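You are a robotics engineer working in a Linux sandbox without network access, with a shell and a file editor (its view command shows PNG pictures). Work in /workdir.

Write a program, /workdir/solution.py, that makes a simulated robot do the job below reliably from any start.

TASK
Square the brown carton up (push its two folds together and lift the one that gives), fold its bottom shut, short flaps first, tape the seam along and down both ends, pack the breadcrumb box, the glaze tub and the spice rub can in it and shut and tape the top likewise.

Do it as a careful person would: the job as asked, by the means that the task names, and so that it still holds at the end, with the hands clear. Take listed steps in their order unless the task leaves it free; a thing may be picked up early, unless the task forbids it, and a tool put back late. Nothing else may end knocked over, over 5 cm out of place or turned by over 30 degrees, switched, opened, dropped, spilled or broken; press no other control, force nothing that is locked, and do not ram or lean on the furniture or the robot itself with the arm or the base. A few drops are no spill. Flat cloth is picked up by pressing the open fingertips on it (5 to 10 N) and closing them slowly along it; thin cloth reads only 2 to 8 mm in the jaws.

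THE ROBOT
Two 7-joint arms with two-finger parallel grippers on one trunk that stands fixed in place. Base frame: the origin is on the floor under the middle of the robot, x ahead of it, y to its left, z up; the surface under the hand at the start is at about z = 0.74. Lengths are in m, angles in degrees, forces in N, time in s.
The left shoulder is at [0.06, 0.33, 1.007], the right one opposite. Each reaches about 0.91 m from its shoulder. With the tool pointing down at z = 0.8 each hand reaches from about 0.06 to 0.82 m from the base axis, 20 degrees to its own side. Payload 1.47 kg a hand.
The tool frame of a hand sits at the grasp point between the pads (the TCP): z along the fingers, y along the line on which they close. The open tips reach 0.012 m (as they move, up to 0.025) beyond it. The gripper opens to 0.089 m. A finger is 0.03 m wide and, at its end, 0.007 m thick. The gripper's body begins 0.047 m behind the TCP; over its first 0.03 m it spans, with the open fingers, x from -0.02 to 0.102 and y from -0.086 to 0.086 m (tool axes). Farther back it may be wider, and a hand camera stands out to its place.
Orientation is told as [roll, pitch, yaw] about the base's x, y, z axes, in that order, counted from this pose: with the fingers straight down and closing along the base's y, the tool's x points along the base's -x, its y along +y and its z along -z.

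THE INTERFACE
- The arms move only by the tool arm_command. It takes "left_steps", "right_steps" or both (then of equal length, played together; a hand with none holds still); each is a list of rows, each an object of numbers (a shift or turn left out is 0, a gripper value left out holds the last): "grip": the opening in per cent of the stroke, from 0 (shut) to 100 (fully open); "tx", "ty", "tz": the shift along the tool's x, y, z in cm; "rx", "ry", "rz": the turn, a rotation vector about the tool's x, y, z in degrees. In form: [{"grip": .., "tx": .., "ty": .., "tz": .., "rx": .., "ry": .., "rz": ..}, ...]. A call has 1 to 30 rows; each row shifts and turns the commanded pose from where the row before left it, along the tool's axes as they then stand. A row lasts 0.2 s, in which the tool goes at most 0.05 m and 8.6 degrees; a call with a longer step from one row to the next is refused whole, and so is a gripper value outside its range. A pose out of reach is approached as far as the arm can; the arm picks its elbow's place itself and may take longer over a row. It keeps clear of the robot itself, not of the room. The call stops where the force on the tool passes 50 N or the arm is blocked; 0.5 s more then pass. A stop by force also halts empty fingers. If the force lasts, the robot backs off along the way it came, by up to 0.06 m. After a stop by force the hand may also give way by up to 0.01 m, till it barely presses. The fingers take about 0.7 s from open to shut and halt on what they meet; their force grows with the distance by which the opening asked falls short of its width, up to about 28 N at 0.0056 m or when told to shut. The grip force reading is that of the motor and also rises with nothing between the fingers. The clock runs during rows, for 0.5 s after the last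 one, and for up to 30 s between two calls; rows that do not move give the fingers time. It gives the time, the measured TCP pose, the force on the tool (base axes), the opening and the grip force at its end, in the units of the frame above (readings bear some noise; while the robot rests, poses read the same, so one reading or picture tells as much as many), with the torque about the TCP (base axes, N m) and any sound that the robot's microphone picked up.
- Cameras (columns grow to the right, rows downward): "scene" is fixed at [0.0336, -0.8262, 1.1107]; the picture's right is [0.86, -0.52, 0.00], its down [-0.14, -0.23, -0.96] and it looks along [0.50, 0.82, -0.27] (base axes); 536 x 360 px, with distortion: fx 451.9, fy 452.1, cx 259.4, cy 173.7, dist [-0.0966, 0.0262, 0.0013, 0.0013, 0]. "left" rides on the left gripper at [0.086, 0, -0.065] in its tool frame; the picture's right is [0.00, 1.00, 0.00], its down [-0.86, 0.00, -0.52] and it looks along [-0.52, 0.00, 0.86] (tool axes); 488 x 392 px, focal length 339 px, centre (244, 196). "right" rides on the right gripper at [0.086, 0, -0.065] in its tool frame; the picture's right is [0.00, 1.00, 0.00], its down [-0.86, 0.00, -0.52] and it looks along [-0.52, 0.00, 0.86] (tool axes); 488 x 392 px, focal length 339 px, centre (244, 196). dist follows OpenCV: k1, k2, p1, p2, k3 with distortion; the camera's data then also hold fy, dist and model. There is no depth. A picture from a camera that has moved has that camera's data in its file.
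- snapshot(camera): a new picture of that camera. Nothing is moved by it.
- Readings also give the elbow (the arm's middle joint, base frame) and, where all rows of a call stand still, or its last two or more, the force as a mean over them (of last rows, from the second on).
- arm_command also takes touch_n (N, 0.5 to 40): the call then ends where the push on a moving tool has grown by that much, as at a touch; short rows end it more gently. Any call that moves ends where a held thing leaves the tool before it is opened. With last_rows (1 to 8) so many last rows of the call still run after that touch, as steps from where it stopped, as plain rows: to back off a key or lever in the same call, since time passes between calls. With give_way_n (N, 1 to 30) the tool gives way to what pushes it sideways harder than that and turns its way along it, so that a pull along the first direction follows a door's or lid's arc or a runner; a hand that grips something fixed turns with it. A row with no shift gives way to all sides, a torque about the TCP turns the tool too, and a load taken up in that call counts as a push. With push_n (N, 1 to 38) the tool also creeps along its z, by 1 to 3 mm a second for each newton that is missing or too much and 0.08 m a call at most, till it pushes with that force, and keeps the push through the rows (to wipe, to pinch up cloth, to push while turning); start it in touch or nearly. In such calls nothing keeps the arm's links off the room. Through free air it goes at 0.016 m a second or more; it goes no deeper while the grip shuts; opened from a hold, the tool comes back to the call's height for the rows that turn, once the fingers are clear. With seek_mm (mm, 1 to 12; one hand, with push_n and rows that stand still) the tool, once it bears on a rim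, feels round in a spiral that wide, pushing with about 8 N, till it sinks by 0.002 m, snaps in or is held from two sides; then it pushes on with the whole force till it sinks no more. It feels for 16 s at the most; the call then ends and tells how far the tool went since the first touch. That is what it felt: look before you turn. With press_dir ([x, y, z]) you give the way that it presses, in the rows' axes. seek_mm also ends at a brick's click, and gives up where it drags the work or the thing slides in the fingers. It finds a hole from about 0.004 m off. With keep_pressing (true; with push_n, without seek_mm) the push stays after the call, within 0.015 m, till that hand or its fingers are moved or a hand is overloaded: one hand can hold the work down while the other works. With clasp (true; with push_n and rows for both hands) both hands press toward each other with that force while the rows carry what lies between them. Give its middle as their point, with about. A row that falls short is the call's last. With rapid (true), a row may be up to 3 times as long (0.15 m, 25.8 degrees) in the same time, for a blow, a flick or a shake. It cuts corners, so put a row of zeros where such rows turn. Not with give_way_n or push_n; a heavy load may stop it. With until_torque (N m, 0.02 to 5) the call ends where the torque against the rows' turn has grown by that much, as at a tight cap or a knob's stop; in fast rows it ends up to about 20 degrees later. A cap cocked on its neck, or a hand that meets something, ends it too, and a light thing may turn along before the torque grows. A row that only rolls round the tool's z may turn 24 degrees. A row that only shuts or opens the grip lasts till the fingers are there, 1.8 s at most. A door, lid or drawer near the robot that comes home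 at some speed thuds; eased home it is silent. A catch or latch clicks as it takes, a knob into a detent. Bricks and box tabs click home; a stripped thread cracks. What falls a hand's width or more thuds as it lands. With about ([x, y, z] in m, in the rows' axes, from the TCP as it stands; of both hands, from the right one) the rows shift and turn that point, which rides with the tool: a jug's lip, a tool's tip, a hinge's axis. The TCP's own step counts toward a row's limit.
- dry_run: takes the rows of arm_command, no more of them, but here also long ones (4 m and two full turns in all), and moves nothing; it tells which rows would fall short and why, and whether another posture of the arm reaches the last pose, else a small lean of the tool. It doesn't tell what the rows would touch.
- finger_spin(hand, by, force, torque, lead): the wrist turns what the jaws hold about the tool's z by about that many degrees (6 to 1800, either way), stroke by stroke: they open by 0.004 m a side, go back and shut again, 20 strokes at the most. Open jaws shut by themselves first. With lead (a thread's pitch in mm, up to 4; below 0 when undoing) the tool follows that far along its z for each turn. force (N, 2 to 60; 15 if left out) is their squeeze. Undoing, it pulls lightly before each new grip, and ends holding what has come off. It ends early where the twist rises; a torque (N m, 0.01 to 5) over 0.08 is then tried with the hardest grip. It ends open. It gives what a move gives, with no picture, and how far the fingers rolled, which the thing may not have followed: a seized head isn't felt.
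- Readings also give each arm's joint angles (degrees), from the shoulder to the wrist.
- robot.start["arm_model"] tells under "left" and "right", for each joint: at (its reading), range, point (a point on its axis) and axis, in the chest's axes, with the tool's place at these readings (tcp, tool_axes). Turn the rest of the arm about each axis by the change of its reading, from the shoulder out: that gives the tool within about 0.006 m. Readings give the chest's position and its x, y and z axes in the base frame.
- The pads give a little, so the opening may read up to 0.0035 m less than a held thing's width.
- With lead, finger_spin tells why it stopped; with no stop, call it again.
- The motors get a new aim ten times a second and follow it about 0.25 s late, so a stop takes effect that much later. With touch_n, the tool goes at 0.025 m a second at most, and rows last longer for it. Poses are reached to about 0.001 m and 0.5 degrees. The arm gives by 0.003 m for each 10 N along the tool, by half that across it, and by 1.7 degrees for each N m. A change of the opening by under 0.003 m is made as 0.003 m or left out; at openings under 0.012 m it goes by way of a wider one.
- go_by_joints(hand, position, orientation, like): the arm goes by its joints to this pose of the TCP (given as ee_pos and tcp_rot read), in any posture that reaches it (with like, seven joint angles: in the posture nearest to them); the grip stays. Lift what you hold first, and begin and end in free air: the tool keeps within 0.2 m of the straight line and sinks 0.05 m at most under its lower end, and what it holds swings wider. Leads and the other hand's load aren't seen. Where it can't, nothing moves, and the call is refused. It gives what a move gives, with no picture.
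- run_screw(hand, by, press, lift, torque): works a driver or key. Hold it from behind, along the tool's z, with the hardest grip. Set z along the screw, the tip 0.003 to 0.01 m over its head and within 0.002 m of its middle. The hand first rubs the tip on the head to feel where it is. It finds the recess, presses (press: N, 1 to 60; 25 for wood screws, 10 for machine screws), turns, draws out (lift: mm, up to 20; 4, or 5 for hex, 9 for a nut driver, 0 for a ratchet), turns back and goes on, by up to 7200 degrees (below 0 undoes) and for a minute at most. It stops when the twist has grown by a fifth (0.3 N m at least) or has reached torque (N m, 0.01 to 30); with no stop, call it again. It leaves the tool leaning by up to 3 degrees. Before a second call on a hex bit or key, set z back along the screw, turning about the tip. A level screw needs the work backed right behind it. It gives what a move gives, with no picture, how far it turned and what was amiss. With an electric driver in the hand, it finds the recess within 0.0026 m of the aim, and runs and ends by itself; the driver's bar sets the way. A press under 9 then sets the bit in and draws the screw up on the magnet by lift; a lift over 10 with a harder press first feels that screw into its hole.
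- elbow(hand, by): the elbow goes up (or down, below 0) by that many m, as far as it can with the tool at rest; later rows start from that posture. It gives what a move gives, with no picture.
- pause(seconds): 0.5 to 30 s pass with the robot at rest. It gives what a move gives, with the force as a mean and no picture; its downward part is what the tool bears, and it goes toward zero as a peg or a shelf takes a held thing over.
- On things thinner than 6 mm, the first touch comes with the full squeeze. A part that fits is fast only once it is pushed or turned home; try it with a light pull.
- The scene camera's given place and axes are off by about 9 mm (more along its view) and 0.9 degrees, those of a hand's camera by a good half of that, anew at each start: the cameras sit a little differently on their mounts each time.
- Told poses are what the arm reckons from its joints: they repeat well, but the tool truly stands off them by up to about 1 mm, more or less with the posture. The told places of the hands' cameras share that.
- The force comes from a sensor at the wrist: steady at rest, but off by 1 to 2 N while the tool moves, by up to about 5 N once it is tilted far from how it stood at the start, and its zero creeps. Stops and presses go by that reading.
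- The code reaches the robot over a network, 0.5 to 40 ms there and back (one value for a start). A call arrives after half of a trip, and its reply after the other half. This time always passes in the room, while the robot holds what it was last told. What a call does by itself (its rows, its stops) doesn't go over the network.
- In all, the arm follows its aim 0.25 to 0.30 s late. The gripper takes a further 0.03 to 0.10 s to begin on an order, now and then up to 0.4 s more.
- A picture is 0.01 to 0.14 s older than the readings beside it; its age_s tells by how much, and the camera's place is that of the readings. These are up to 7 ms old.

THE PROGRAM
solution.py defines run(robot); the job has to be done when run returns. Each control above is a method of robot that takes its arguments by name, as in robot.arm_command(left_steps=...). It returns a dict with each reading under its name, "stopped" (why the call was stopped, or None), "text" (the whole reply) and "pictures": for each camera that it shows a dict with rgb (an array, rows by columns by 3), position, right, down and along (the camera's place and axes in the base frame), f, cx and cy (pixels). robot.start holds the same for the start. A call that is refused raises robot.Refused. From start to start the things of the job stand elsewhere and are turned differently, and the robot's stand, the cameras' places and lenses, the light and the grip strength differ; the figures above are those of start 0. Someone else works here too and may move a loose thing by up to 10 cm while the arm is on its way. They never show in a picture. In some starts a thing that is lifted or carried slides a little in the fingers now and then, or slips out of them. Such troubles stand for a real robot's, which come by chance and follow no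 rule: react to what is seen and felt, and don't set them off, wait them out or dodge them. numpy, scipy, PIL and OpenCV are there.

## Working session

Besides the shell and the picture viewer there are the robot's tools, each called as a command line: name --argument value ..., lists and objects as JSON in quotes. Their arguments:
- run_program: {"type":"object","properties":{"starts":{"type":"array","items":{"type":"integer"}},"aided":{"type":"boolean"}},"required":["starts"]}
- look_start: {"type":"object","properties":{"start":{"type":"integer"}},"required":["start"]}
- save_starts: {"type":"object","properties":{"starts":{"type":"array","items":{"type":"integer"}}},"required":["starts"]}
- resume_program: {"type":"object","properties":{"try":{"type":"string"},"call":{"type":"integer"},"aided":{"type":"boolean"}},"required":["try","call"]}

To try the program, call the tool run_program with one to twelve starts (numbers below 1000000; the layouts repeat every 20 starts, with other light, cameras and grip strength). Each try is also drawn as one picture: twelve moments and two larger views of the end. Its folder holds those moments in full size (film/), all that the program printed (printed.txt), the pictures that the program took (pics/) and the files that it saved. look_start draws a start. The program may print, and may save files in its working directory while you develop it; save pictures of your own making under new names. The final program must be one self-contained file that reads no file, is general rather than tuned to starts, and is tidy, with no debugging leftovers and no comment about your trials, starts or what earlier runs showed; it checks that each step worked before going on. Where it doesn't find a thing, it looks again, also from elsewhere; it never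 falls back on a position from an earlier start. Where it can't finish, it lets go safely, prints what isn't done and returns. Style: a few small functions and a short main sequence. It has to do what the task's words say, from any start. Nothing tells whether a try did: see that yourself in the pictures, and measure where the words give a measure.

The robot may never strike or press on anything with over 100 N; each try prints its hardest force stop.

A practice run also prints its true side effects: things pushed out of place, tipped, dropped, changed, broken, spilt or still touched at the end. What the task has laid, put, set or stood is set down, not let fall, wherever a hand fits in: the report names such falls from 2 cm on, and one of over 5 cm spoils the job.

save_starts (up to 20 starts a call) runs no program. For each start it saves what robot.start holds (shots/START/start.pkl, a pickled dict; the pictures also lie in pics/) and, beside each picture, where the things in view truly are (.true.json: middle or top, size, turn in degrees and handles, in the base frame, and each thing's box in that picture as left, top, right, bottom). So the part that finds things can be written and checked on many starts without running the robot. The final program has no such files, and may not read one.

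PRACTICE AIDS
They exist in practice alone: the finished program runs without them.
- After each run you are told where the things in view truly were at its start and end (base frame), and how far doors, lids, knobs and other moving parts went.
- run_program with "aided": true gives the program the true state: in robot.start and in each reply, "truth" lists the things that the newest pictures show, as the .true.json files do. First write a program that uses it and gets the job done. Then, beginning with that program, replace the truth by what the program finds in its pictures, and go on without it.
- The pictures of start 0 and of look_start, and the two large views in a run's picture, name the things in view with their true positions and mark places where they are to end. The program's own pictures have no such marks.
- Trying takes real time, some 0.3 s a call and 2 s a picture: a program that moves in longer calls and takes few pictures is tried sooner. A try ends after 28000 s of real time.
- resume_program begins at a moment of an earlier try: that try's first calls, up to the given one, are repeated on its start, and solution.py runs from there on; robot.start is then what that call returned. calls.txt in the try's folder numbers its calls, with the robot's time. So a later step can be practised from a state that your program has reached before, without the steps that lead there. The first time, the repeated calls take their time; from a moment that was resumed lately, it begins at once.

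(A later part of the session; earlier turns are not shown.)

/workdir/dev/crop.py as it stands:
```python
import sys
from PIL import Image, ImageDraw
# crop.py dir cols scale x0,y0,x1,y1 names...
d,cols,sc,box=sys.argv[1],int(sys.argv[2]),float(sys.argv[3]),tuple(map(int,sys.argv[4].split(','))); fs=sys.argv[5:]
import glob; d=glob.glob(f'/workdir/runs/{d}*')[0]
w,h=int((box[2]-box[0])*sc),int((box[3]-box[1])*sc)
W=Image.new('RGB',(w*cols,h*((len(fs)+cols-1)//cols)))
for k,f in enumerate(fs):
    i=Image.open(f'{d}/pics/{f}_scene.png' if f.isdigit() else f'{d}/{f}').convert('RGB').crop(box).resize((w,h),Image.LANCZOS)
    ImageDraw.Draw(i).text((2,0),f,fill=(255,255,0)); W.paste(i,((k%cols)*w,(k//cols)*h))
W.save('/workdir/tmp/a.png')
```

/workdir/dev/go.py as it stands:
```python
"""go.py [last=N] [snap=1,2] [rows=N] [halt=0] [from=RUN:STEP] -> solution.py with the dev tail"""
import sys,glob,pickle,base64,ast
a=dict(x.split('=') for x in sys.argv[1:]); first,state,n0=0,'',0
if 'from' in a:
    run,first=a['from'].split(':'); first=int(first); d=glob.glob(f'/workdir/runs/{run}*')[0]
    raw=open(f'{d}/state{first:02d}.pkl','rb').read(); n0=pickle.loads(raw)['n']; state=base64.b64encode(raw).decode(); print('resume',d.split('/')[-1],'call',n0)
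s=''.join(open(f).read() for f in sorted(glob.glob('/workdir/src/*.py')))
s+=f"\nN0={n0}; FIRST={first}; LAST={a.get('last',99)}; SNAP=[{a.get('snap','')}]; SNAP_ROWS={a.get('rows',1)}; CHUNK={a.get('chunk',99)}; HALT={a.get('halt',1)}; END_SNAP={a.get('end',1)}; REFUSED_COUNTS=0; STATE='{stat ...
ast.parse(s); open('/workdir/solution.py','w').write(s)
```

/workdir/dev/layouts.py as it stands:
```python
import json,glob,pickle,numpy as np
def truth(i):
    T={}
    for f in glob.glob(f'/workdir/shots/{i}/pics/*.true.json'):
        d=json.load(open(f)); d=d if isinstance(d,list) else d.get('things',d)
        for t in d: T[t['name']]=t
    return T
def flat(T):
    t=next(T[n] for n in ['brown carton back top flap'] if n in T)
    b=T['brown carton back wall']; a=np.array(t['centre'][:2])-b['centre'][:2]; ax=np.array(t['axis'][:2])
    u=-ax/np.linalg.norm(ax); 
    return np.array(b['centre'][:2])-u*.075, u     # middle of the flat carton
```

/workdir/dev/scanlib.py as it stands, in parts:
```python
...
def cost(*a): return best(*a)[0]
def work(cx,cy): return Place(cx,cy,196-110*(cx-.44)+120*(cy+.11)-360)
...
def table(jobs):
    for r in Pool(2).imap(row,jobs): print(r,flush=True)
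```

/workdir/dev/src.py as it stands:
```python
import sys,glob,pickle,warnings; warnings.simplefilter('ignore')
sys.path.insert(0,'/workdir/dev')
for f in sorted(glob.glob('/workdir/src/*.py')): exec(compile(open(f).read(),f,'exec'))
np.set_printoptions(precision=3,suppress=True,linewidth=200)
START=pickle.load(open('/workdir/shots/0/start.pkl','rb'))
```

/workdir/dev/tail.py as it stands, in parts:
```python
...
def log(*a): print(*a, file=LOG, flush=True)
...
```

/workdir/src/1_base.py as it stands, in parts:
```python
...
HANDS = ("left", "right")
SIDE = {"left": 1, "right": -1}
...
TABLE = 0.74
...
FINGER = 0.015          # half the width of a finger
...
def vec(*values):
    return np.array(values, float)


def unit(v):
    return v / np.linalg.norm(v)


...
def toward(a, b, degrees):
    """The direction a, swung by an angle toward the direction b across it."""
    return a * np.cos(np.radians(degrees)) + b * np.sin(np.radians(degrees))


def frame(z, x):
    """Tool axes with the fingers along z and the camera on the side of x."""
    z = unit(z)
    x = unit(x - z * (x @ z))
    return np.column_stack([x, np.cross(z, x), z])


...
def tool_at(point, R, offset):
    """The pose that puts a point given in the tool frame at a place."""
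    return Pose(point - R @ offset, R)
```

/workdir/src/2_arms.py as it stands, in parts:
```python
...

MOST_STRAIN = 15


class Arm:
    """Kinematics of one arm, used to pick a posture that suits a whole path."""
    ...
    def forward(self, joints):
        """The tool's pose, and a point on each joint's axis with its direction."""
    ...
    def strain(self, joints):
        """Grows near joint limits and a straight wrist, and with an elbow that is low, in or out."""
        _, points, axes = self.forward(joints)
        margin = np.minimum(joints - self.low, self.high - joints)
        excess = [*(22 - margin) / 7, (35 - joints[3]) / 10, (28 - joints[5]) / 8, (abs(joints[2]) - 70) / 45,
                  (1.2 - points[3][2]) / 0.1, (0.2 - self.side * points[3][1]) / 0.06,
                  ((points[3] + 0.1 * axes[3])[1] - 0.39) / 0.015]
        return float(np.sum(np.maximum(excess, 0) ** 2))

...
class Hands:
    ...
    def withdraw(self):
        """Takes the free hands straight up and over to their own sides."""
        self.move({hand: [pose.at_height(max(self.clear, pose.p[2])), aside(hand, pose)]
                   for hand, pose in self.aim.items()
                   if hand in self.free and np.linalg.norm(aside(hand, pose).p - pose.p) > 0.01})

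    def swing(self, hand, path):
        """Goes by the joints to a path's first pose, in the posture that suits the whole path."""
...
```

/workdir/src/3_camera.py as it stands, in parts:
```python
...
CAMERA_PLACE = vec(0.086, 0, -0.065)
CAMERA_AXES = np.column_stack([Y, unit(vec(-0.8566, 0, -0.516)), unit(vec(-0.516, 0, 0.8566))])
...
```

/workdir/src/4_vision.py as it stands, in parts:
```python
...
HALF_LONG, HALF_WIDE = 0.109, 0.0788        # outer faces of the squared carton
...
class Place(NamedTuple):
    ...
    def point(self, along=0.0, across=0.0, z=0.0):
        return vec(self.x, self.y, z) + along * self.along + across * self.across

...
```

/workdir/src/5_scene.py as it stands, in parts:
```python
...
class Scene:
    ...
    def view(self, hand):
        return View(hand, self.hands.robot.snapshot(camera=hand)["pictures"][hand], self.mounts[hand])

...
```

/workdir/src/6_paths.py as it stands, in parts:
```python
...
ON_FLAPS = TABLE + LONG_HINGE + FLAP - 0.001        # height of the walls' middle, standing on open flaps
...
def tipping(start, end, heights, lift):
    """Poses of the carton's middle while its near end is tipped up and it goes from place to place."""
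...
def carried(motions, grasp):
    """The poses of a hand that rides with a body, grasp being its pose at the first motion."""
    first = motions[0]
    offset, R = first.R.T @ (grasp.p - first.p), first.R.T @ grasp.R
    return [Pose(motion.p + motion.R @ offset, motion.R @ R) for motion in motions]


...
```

View /workdir/runs/039_start0/film.png

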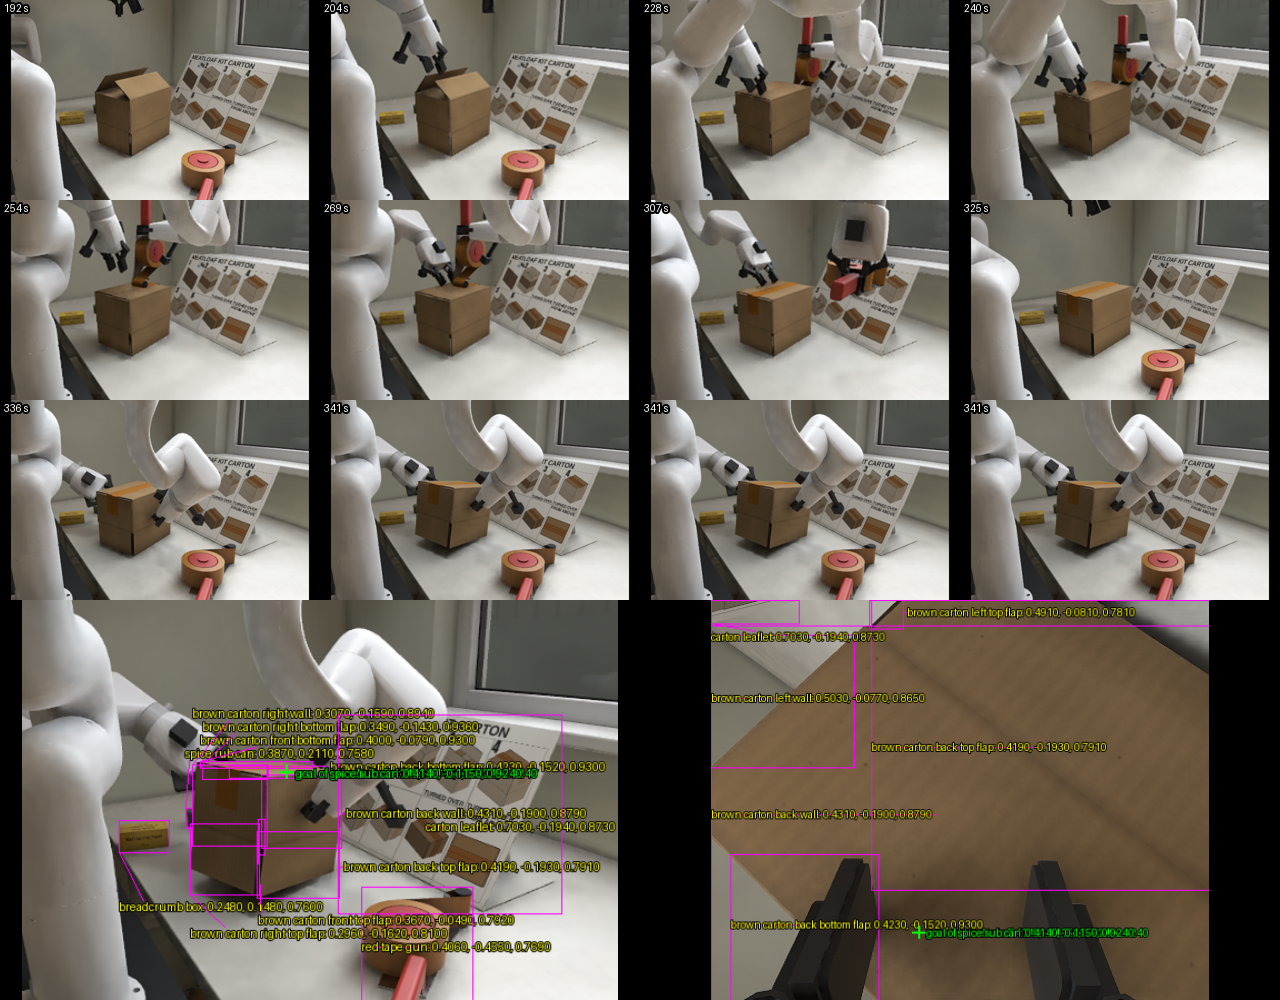

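```bash
cd /workdir; python3 - <<'E'
s=open('dev/go.py').read()
s=s.replace("""s+=f"\\nN0=""","""if 'exp' in a: s+=open('/workdir/dev/'+a['exp']+'.py').read()+f"\\nJOB[{first}]=('experiment',experiment)\\n"; a['last']=first
s+=f"\\nN0=""")
open('dev/go.py','w').write(s)
E
cat > dev/x1.py <<'E'

def experiment(scene):
    hands = scene.hands
    hands.withdraw()
    for i,(eye,target) in enumerate([((0.4,-0.1,1.2),(-0.1,0.05,0.85)),((0.4,-0.1,1.25),(-0.3,0.1,1.15))]):
        a=unit(vec(*target)-eye); down=unit(-Z+a*a[2])
        for s in (1,-1):
            try:
                hands.swing('right',[tool_at(vec(*eye),np.column_stack([np.cross(s*down,a),s*down,a])@CAMERA_AXES.T,CAMERA_PLACE)])
                Image.fromarray(scene.view('right').rgb[::s,::s]).save(f'back{i}.png'); break
            except Trouble as e: log(e)
E
python3 dev/go.py from=038_start0:7 exp=x1 end=0
```

```text
resume 038_start0 call 260
```

resume_program --try "038_start0" --call 260

```text
start 0: the program ran to its end; ended at 333 s after 6 calls; force stops 0; side effects: none; picture: runs/040_start0/film.png
truly, at the start (base frame, m): brown carton middle [0.364, -0.026, 0.742], turned -80.0 degrees; breadcrumb box middle [0.248, 0.148, 0.76], turned 167.0 degrees; brown carton inside top [0.32, -0.034, 0.818], turned -80.0 degrees; glaze tub middle [0.482, 0.167, 0.761], turned 135.0 degrees; spice rub can middle [0.387, 0.211, 0.758], turned 71.0 degrees; brown carton back top flap middle [0.477, -0.159, 0.751], turned to 0.0 degrees (shut 90.0, open 0.0); brown carton back wall middle [0.389, -0.174, 0.751], turned to 178.0 degrees (shut 90.0, open 0.0); brown carton right top flap middle [0.478, -0.189, 0.744], turned to -0.0 degrees (shut 90.0, open 0.0); brown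 carton right wall middle [0.395, -0.204, 0.744], turned to 2.0 degrees (shut 90.0, open 0.0); brown carton left top flap middle [0.443, 0.018, 0.748], turned to 0.0 degrees (shut 90.0, open 0.0); brown carton front top flap middle [0.452, -0.011, 0.742], turned to 0.0 degrees (shut 90.0, open 0.0); brown carton back bottom flap middle [0.302, -0.189, 0.751], turned to 0.0 degrees (shut 90.0, open 0.0); brown carton left wall middle [0.359, 0.004, 0.748], turned to 2.0 degrees (shut 90.0, open 0.0); brown carton right bottom flap middle [0.311, -0.218, 0.744], turned to -0.0 degrees (shut 90.0, open 0.0); carton leaflet middle [0.703, -0.194, 0.873], turned -90.0 degrees; brown carton front bottom flap middle [0.277, -0.041, 0.742], turned to 0.0 degrees (shut 90.0, open 0.0)
truly, at the end (base frame, m): brown carton middle [0.376, -0.049, 0.866], turned -157.0 degrees; breadcrumb box middle [0.248, 0.148, 0.76], turned 167.0 degrees; brown carton inside top [0.405, -0.12, 0.911], turned -157.0 degrees; spice rub can middle [0.387, 0.211, 0.758], turned 71.0 degrees; brown carton front bottom flap middle [0.391, -0.084, 0.917], turned to 90.3 degrees (shut 90.0, open 0.0); brown carton right bottom flap middle [0.34, -0.149, 0.913], turned to 90.0 degrees (shut 90.0, open 0.0); brown carton left bottom flap middle [0.465, -0.093, 0.913], turned to 90.0 degrees (shut 90.0, open 0.0); brown carton back bottom flap middle [0.414, -0.158, 0.917], turned to 90.0 degrees (shut 90.0, open 0.0); brown carton left wall middle [0.501, -0.08, 0.866], turned to 87.5 degrees (shut 90.0, open 0.0); brown carton right wall middle [0.304, -0.162, 0.866], turned to 87.5 degrees (shut 90.0, open 0.0); brown carton back wall middle [0.429, -0.193, 0.866], turned to 92.5 degrees (shut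 90.0, open 0.0); brown carton front top flap middle [0.376, -0.048, 0.778], turned to -0.4 degrees (shut 90.0, open 0.0); brown carton left top flap middle [0.501, -0.08, 0.782], turned to 0.0 degrees (shut 90.0, open 0.0); brown carton right top flap middle [0.304, -0.162, 0.782], turned to -0.0 degrees (shut 90.0, open 0.0)
truly, parts that move: brown carton back top flap turns from 90 (shut) to 0 (open) degrees: 0 at the start, 0 to 0.8 on the way, 0.8 at the end; brown carton back wall turns from 90 (shut) to 0 (open) degrees: 178 at the start, 92.5 to 178 on the way, 92.5 at the end; brown carton right top flap turns from 90 (shut) to 0 (open) degrees: -0 at the start, -0 to -0 on the way, -0 at the end; brown carton right wall turns from 90 (shut) to 0 (open) degrees: 2 at the start, 2 to 87.5 on the way, 87.5 at the end; brown carton left top flap turns from 90 (shut) to 0 (open) degrees: 0 at the start, 0 to 0 on the way, 0 at the end; brown carton front top flap turns from 90 (shut) to 0 (open) degrees: 0 at the start, -0.4 to 0 on the way, -0.4 at the end; brown carton back bottom flap turns from 90 (shut) to 0 (open) degrees: 0 at the start, 0 to 90 on the way, 90 at the end; brown carton left wall turns from 90 (shut) to 0 (open) degrees: 2 at the start, 2 to 87.5 on the way, 87.5 at the end
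```

```bash
cd /workdir; cat runs/040_start0/log.txt | cut -c1-200; python3 dev/crop.py 040 2 1.2 0,0,488,392 back0.png back1.png
```

```text
==== 7 experiment (after call 260)
261 326.0 experiment>withdraw right=4 |L [0.421 0.031 1.177] F[-0.3 0.4 0.2] w52.8 |R [0.419 -0.28  1.177] F[-0.2 0.7 0.4] w44.9
262 328.6 experiment>swing>go_by_joints hand=right |L [0.421 0.031 1.177] F[-0.5 0.3 0.1] w52.8 |R [0.381 -0.182 1.144] F[-0.1 0.2 0.2] w44.9 q[-31  2 40 89 22 120 -26]
263 331.1 experiment>swing>go_by_joints hand=right |L [0.421 0.031 1.177] F[-0.2 0.5 0.3] w52.8 |R [0.342 -0.082 1.111] F[0. 0.2 0.2] w44.9 q[-34  44  68  94  34 118 -112]
264 snap right
265 332.7 experiment>swing>go_by_joints hand=right |L [0.421 0.031 1.177] F[-0.4 0.4 0.2] w52.8 |R [0.31 -0.075 1.197] F[0. 0.3 0. ] w44.9 q[-40  44  73 107  57 120 -105]
266 snap right
```

View /workdir/tmp/a.png

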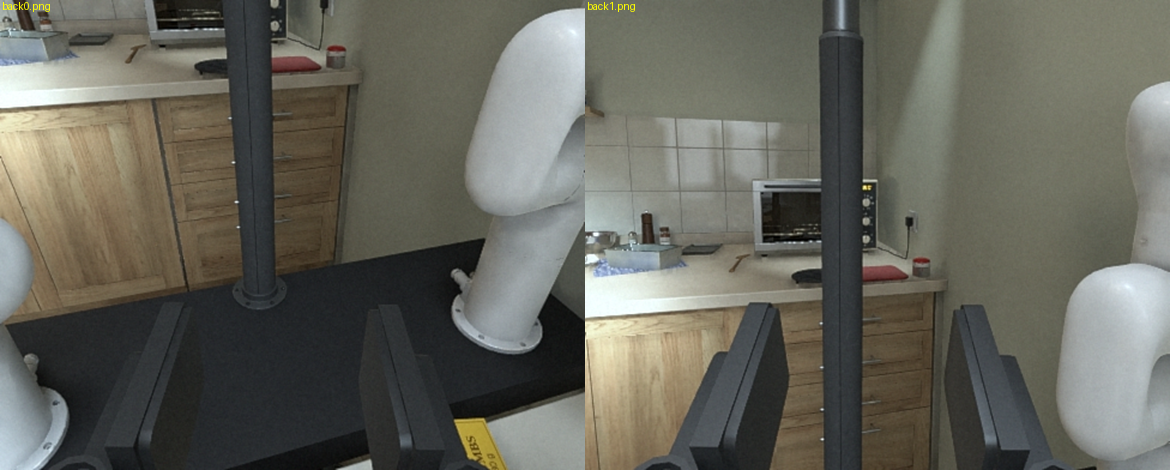

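```bash
cd /workdir
python3 - <<'E'
exec(open('/workdir/dev/src.py').read())
for h in HANDS:
    A=Arm(START,h); _,p,a=A.forward(A.zero); print(p,a)
E
```

```text
[[ 0.06   0.33   1.007]
 [ 0.06   0.33   1.007]
 [-0.029  0.371  1.283]
 [ 0.018  0.354  1.301]
 [ 0.345  0.23   1.266]
 [ 0.345  0.23   1.266]
 [ 0.416  0.203  1.168]] [[ 0.     0.    -1.   ]
 [ 0.417  0.909  0.   ]
 [ 0.302 -0.139 -0.943]
 [ 0.351  0.936 -0.025]
 [-0.885  0.34   0.317]
 [ 0.359  0.933  0.   ]
 [ 0.    -0.     1.   ]]
[[ 0.06  -0.33   1.007]
 [ 0.06  -0.33   1.007]
 [ 0.028 -0.377  1.294]
 [ 0.073 -0.352  1.303]
 [ 0.377 -0.176  1.304]
 [ 0.377 -0.176  1.304]
 [ 0.442 -0.136  1.207]] [[ 0.     0.     1.   ]
 [-0.829  0.559  0.   ]
 [-0.108 -0.16   0.981]
 [-0.5    0.862  0.086]
 [ 0.835  0.506 -0.218]
 [-0.518  0.855  0.   ]
 [ 0.     0.001 -1.   ]]
```

```bash
cd /workdir; cat > dev/ed.py <<'E'
def sub(f,a,b,n=1):
    f='/workdir/'+f if not f.startswith('/') else f
    s=open(f).read(); assert a in s,(f,a); open(f,'w').write(s.replace(a,b) if n==0 else s.replace(a,b,n))
B,A,C,V,S,P,T,M=[f'src/{n}.py' for n in '1_base 2_arms 3_camera 4_vision 5_scene 6_paths 7_steps 8_main'.split()]
E
python3 - <<'E'
exec(open('/workdir/dev/ed.py').read())
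sub(A,'''        """Grows near joint limits and a straight wrist, and with an elbow that is low, in or out."""
        _, points, axes = self.forward(joints)
''','''        """Grows near joint limits and a straight wrist, and with an elbow that is low, in, out or by the pole."""
        _, points, axes = self.forward(joints)
        housing = points[3] + 0.1 * axes[3]
        forearm = np.vstack([housing, points[5] + self.side * np.outer((0.15, 0.25, 0.34), axes[4])])
''')
sub(A,'''((points[3] + 0.1 * axes[3])[1] - 0.39) / 0.015]''','''(housing[1] - 0.39) / 0.015, (0.16 - np.linalg.norm(forearm[:, :2] - POLE, axis=1).min()) / 0.014]''')
sub(A,'MOST_STRAIN = 15\n','MOST_STRAIN = 15\nPOLE = vec(-0.11, 0)        # stands on the robot\'s stand, behind the arms\n')
E
time V=1 LIM=6 python3 dev/fake.py 2>&1 | cut -c1-220
```

```text
 0
   0l 16 rows views_from:42>withdraw:218>move:163 p=[0.42 0.2  1.05] q=[  25  -20   -4  123   -1   77 -159] elbow y=0.35 z=1.30 out=0.448 S=0.39 -0.11 F=0.37 -0.11 W=0.40 -0.11 -159
   5l 7 rows fold_long_flaps:205>move:163 p=[ 0.39 -0.08  0.91] q=[ 17  17  38 109 -12  58 171] elbow y=0.26 z=1.28 out=0.321
     [lay the carton over: the left arm has no posture for its next path]
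   8l 15 rows open_upward:139>approach:88>ready:244>withdraw:218 p=[0.42 0.2  1.03] q=[  25  -19   -4  125   -1   74 -159] elbow y=0.35 z=1.30 out=0.447
   15l 8 rows fold_long_flaps:205>move:163 p=[ 0.39 -0.08  0.84] q=[ 25  22  29 114 -14  48 172] elbow y=0.24 z=1.26 out=0.304 t=550
 1
   0l 57 rows views_from:42>withdraw:218>move:163 p=[0.39 0.25 1.08] q=[  44  -29  -22  123  -11   84 -155] elbow y=0.41 z=1.29 out=0.503 S=0.44 -0.17 F=0.41 -0.13 W=0.44 -0.11 -164
   7l 9 rows lay_over:113>find:77>views_from:42>withdraw:218 p=[0.48 0.02 0.94] q=[-12  32  31 100  44  81 112] elbow y=0.34 z=1.23 out=0.436
   11l 8 rows pack:231>approach:88>ready:248>move:163 p=[0.56 0.35 0.97] q=[ -3   6   3 108  -7  66 -87] elbow y=0.33 z=1.29 out=0.432 t=564
 2
   0l 12 rows views_from:42>withdraw:218>move:163 p=[0.48 0.23 1.05] q=[  32   -9  -17  113   -3   76 -164] elbow y=0.34 z=1.30 out=0.437 S=0.38 -0.11 F=0.36 -0.12 W=0.39 -0.11 -159
   5l 7 rows fold_long_flaps:205>move:163 p=[ 0.38 -0.08  0.91] q=[ 17  16  38 110 -12  58 172] elbow y=0.26 z=1.28 out=0.321
     [lay the carton over: the left arm has no posture for its next path]
   8l 12 rows open_upward:139>approach:88>ready:244>withdraw:218 p=[0.48 0.23 1.05] q=[  32   -9  -17  113   -3   76 -164] elbow y=0.34 z=1.30 out=0.437
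   15l 9 rows fold_long_flaps:205>move:163 p=[ 0.38 -0.08  0.84] q=[ 22  22  32 114 -16  48 174] elbow y=0.25 z=1.26 out=0.306
   16l 12 rows tape:285>shift:191>move:163 p=[ 0.38 -0.03  0.92] q=[ 99 -13 -48 148  54   4 107] elbow y=0.35 z=1.30 out=0.415 t=536
 3
   0l 20 rows views_from:42>withdraw:218>move:163 p=[0.41 0.22 1.06] q=[  24  -22   -6  123   -2   79 -160] elbow y=0.36 z=1.30 out=0.455 S=0.48 -0.11 F=0.46 -0.13 W=0.49 -0.11 -170 t=556
 4
   0r 7 rows views_from:42>withdraw:218>move:163 p=[ 0.46 -0.28  1.08] q=[  15  -14   -7  113   -2   81 -172] elbow y=-0.34 z=1.30 out=-0.243 S=0.48 -0.11 F=0.46 -0.11 W=0.49 -0.11 -169 t=557
 5 S=0.42 -0.16 F=0.40 -0.14 W=0.43 -0.11 -163
   5l 122 rows fold_long_flaps:208>move:163 p=[0.38 0.03 1.02] q=[-82  44 126 140 -30  43 170] elbow y=0.50 z=1.24 out=0.551
   7l 12 rows lay_over:113>find:77>views_from:42>withdraw:218 p=[0.47 0.02 0.89] q=[-13  35  33 104  42  76 109] elbow y=0.35 z=1.22 out=0.441 t=550
 6
   0l 12 rows views_from:42>withdraw:218>move:163 p=[0.47 0.21 1.04] q=[  35  -10  -17  115   -3   75 -162] elbow y=0.34 z=1.30 out=0.439 S=0.44 -0.11 F=0.42 -0.12 W=0.45 -0.11 -165
   7l 13 rows lay_over:113>find:77>views_from:42>withdraw:218 p=[0.49 0.02 0.94] q=[-15  35  35  97  40  81 115] elbow y=0.35 z=1.22 out=0.444 t=547
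 7
   0l 59 rows views_from:42>withdraw:218>move:163 p=[0.45 0.35 1.05] q=[  44  -22  -39  120  -14   78 -170] elbow y=0.40 z=1.29 out=0.499 S=0.37 -0.11 F=0.35 -0.11 W=0.38 -0.11 -157
   5l 9 rows fold_long_flaps:205>move:163 p=[ 0.37 -0.08  0.91] q=[ 17  14  39 112 -11  57 174] elbow y=0.27 z=1.28 out=0.322
     [lay the carton over: the left arm has no posture for its next path]
   8l 59 rows open_upward:139>approach:88>ready:244>withdraw:218 p=[0.45 0.35 1.04] q=[  43  -22  -39  121  -14   76 -170] elbow y=0.40 z=1.29 out=0.499
   12l 9 rows pack:232>move:163 p=[0.44 0.32 0.78] q=[-17   6  22 146 -27  32 -62] elbow y=0.33 z=1.29 out=0.434
   15l 10 rows fold_long_flaps:208>move:163 p=[0.32 0.03 0.97] q=[ 173   46 -133  151   64   53  113] elbow y=0.27 z=1.23 out=0.342
   16l 7 rows tape:277>shift:191>move:163 p=[ 0.38 -0.05  0.87] q=[ 39   4  16 138 101   7  69] elbow y=0.27 z=1.30 out=0.330 t=559
 8 S=0.40 -0.11 F=0.38 -0.11 W=0.41 -0.11 -161
   1l 134 rows square:69>move:163 p=[ 0.4  -0.01  0.79] q=[-45  66  64 147 -16  -7  13] elbow y=0.49 z=1.11 out=0.551
     [lay the carton over: the left arm has no posture for its next path]
   11l 6 joints pack:231>approach:88>ready:247>swing:228 p=[0.5  0.28 1.08] q=[  5  -7   1 106   0  81 -84] elbow y=0.33 z=1.30 out=0.427
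   15l 122 rows fold_long_flaps:208>move:163 p=[0.36 0.03 0.97] q=[-85  40 125 149 -33  32 173] elbow y=0.49 z=1.25 out=0.549 t=561
 9
   0l 13 rows views_from:42>withdraw:218>move:163 p=[0.5  0.26 1.08] q=[  23   -7  -12  105   -1   81 -169] elbow y=0.33 z=1.30 out=0.432 S=0.46 -0.13 F=0.43 -0.14 W=0.47 -0.11 -167
   7l 12 rows lay_over:113>find:77>views_from:42>withdraw:218 p=[0.51 0.02 0.94] q=[-13  39  34  91  39  82 116] elbow y=0.35 z=1.21 out=0.442 t=543
10
   0r 7 rows views_from:42>withdraw:218>move:163 p=[ 0.46 -0.28  1.08] q=[  15  -14   -7  113   -2   81 -171] elbow y=-0.34 z=1.30 out=-0.243 S=0.37 -0.11 F=0.35 -0.11 W=0.38 -0.11 -157
   5l 9 rows fold_long_flaps:205>move:163 p=[ 0.37 -0.08  0.91] q=[ 17  14  39 112 -11  57 174] elbow y=0.27 z=1.28 out=0.322
     [lay the carton over: the left arm has no posture for its next path]
   8r 7 rows open_upward:139>approach:88>ready:244>withdraw:218 p=[ 0.46 -0.28  1.08] q=[  15  -14   -7  113   -2   81 -171] elbow y=-0.34 z=1.30 out=-0.243
   10l 7 rows pack:232>move:163 p=[0.27 0.25 0.78] q=[   2  -20   18  169   18   40 -164] elbow y=0.32 z=1.30 out=0.410
   11l 7 rows pack:232>move:163 p=[0.41 0.37 0.79] q=[-26   0  23 152 -24  30 -71] elbow y=0.33 z=1.30 out=0.431
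   12l 7 rows pack:236>shift:191>move:163 p=[ 0.34 -0.05  0.78] q=[-66 -45 117 116  39  58 -61] elbow y=0.11 z=1.20 out=0.147
   15l 10 rows fold_long_flaps:208>move:163 p=[0.32 0.03 0.97] q=[ 173   46 -133  151   64   53  113] elbow y=0.27 z=1.23 out=0.342
   16l 7 rows tape:277>shift:191>move:163 p=[ 0.38 -0.05  0.87] q=[ 39   4  16 138 101   7  69] elbow y=0.27 z=1.30 out=0.330 t=554
11
   0l 92 rows views_from:42>withdraw:218>move:163 p=[0.41 0.22 1.06] q=[  71  -32  -41  123  -21   83 -143] elbow y=0.46 z=1.28 out=0.534 S=0.41 -0.11 F=0.39 -0.11 W=0.42 -0.11 -162
   5l 125 rows fold_long_flaps:208>move:163 p=[0.38 0.03 1.02] q=[-82  44 127 141 -31  43 171] elbow y=0.50 z=1.24 out=0.552
   7l 15 rows lay_over:111>tumble:91>move:163 p=[ 0.39 -0.01  0.87] q=[-35 -44  93 149 158  28  16] elbow y=0.17 z=1.22 out=0.206 t=558
12
   0l 17 rows views_from:42>withdraw:218>move:163 p=[0.43 0.18 1.05] q=[  39  -17  -14  119   -4   77 -154] elbow y=0.36 z=1.30 out=0.452 S=0.52 -0.15 F=0.49 -0.12 W=0.52 -0.11 -173
     [tape the bottom: the right arm has no posture for its next path]
     [turn the top's seam to the tape gun: right out of reach at [ 0.613 -0.12   0.935] q=[ 16.  59.   7.  26.   4. 121. -68.]]
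     [fold the top's long flaps: the right arm has no posture for its next path]
     [tape the top: the left arm has no posture for its next path] t=336
13
   0l 10 rows views_from:42>withdraw:218>move:163 p=[0.44 0.16 1.04] q=[  40  -13  -13  118   -3   74 -152] elbow y=0.35 z=1.30 out=0.438 S=0.46 -0.19 F=0.44 -0.16 W=0.47 -0.13 -170 t=571
multiprocessing.pool.RemoteTraceback: 
"""
Traceback (most recent call last):
  File "/workdir/dev/fake.py", line 63, in one
    if n==0: o+=' S=%.2f %.2f F=%.2f %.2f W=%.2f %.2f %.0f'%(*S.squaring_spot()[:2],*S.folding_spot()[:2],*S.taping_spot())
                                                              ~~~~~~~~~~~~~~~^^
  File "/workdir/src/5_scene.py", line 118, in squaring_spot
    return self.roomiest(self.spots(0.22, 0.52, lambda x, y: -90), wanted)
                         ~~~~~~~~~~^^^^^^^^^^^^^^^^^^^^^^^^^^^^^^
  File "/workdir/src/5_scene.py", line 112, in spots
    spots = [(min(farthest, np.polyval(self.leaflet, y) - gap), y) for y in ys]
                            ~~~~~~~~~~^^^^^^^^^^^^^^^^^
TypeError: iteration over a 0-d array
"""

The above exception was the direct cause of the following exception:

Traceback (most recent call last):
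  File "/workdir/dev/fake.py", line 67, in <module>
    for r in Pool(2).imap(one,[int(a) for a in sys.argv[1:]] or range(20)): print(r,flush=True)
             ~~~~~~~~~~~~^^^^^^^^^^^^^^^^^^^^^^^^^^^^^^^^^^^^^^^^^^^^^^^^^
TypeError: iteration over a 0-d array
real	2m19.605s
user	4m3.469s
sys	0m0.236s
```

```bash
cd /workdir; cat dev/scanlib.py dev/scan4.py; python3 - <<'E'
exec(open('/workdir/dev/src.py').read())
print(np.array(START['arm_model']['left']['range']).T); print(np.array(START['arm_model']['right']['range']).T)
E
```

```text
import pickle,time,sys,warnings,glob; warnings.simplefilter('ignore')
from multiprocessing import Pool
for f in sorted(glob.glob('/workdir/src/*.py')): exec(open(f).read())
s=pickle.load(open('/workdir/shots/0/start.pkl','rb')); A={h:Arm(s,h) for h in HANDS}
A['left'].swing_strain=A['right'].swing_strain=lambda a,b:0
def best(h,path,hov=1.):
    up=lambda p:p.at_height(max(hov,p.p[2])); path=[aside(h,path[0]),up(path[0])]+path+[up(path[-1]),aside(h,path[-1])]
    r=A[h].postures(path,vec(0,-20,0,120,0,60,0)); return r[0] if r else (np.inf,None)
def cost(*a): return best(*a)[0]
def work(cx,cy): return Place(cx,cy,196-110*(cx-.44)+120*(cy+.11)-360)
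SPOTS=[(cx,cy) for cx in (.385,.46,.52) for cy in (-.08,-.14)]
def row(a): return f'{a}: '+' '.join('%5.1f'%globals()[a[0]](cx,cy,*a[1:]) for cx,cy in SPOTS)
def table(jobs):
    for r in Pool(2).imap(row,jobs): print(r,flush=True)
exec(open("/workdir/dev/scanlib.py").read())
def cg(place, hand, half, z, pitch, lean, cam):
    inward = place.along * SIDE[hand]
    R = frame(toward(toward(-Z, place.across, pitch), inward, lean), cam*inward)
    return tool_at(place.point(z=z) - inward * half, R, vec(cam*FINGER, 0, 0.019))
def clasp(cx,cy,hand,kind,pitch,lean,cam,hd):
    if kind==0: P=Place(cx-.01,cy,hd); G=Place(cx-.03,cy,hd); H=(TABLE+HALF_WIDE,ON_FLAPS); half=.109
    else: P=work(cx,cy); P=P._replace(heading=P.heading+90); G=Place(cx+.04,cy,hd); H=(ON_FLAPS,TABLE+.109); half=.079
    m=tipping(P,G,H,.012)[1:-1:3]
    return cost(hand,carried(m,cg(P,hand,half+.01,max(H[0],.84),pitch,lean,cam)))
if __name__=='__main__':
    table([('clasp','left',k,p,l,-1,-90) for k in (0,1) for p in (35,45,55) for l in (28,38,48)]+[('clasp','left',0,45,l,-1,hd) for hd in(-75,-105) for l in (28,38,48)])
[[-175. -116. -175.   -3. -175.  -95. -175.]
 [ 175.  118.  175.  181.  175.  178.  175.]]
[[-175. -116. -175.   -3. -175.  -95. -175.]
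 [ 175.  118.  175.  181.  175.  178.  175.]]
```

```bash
cd /workdir; cat > dev/scan5.py <<'E'
exec(open("/workdir/dev/scanlib.py").read())
SPOTS=[(cx,cy) for cx in (.38,.42,.46,.495) for cy in (-.11,-.14)]
def cg(place, hand, half, z, pitch, lean):
    inward = place.along * SIDE[hand]
    R = frame(toward(toward(-Z, place.across, pitch), inward, lean), -inward)
    return tool_at(place.point(z=z) - inward * half, R, vec(-FINGER, 0, 0.019))
def clasp(cx,cy,hand,kind,pitch,dx,hd):
    if kind==0: P=Place(cx-.01,cy,hd); G=Place(cx-.03,cy,hd); H=(TABLE+HALF_WIDE,ON_FLAPS); half=.109
    else: P=work(cx,cy); P=P._replace(heading=P.heading+90); G=Place(cx+dx,cy,hd); H=(ON_FLAPS,TABLE+.109); half=.079
    m=tipping(P,G,H,.02)[::2]
    return cost(hand,carried(m,cg(P,hand,half+.03,max(H[0],.84),pitch,46)))
if __name__=='__main__':
    table([('clasp',h,1,p,dx,hd) for h in HANDS for p in (40,30,22) for dx,hd in ((.04,-90),(0,-90),(0,-78))])
E
time python3 dev/scan5.py
```

```text
('clasp', 'left', 1, 40, 0.04, -90):  14.2  14.7  12.4   7.8   9.0   8.3   5.3   4.3
('clasp', 'left', 1, 40, 0, -90):   9.2  14.7  12.4   7.0   7.5   8.3   5.3   4.3
('clasp', 'left', 1, 40, 0, -78):   9.2   inf  12.4   7.0   7.1   8.3   5.3   4.3
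('clasp', 'left', 1, 30, 0.04, -90):   6.3   5.4   4.8   4.7   8.0   4.6   2.7   2.4
('clasp', 'left', 1, 30, 0, -90):   5.2   5.4   4.1   4.2   8.0   4.6   3.0   2.5
('clasp', 'left', 1, 30, 0, -78):   5.2   5.4   4.8   4.6   8.0   4.6   4.0   3.4
('clasp', 'left', 1, 22, 0.04, -90):   3.9   3.0   6.1   6.8   2.9   2.9   2.0   1.1
('clasp', 'left', 1, 22, 0, -90):   3.0   3.0   5.0   6.8   2.9   2.9   2.0   1.1
('clasp', 'left', 1, 22, 0, -78):   7.9   7.9   7.9   8.1   7.9   3.0   5.6   4.6
('clasp', 'right', 1, 40, 0.04, -90):   0.0   0.0   0.0   0.0   0.0   0.0   0.0   0.1
('clasp', 'right', 1, 40, 0, -90):   0.0   0.0   0.0   0.0   0.0   0.0   0.0   0.0
('clasp', 'right', 1, 40, 0, -78):   0.0   0.0   0.0   0.0   0.0   0.0   0.2   0.2
('clasp', 'right', 1, 30, 0.04, -90):   0.0   0.0   0.0   0.0   0.0   0.1   0.3   0.4
('clasp', 'right', 1, 30, 0, -90):   0.0   0.0   0.0   0.0   0.0   0.0   0.0   0.1
('clasp', 'right', 1, 30, 0, -78):   0.0   0.0   0.0   0.0   0.2   0.2   0.6   0.7
('clasp', 'right', 1, 22, 0.04, -90):   0.0   0.0   0.0   0.0   0.2   0.3   0.6   0.8
('clasp', 'right', 1, 22, 0, -90):   0.0   0.0   0.0   0.0   0.0   0.0   0.2   0.2
('clasp', 'right', 1, 22, 0, -78):   0.0   0.0   0.1   0.1   0.4   0.5   1.2   1.4
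real	0m21.065s
user	0m40.474s
sys	0m0.068s
```

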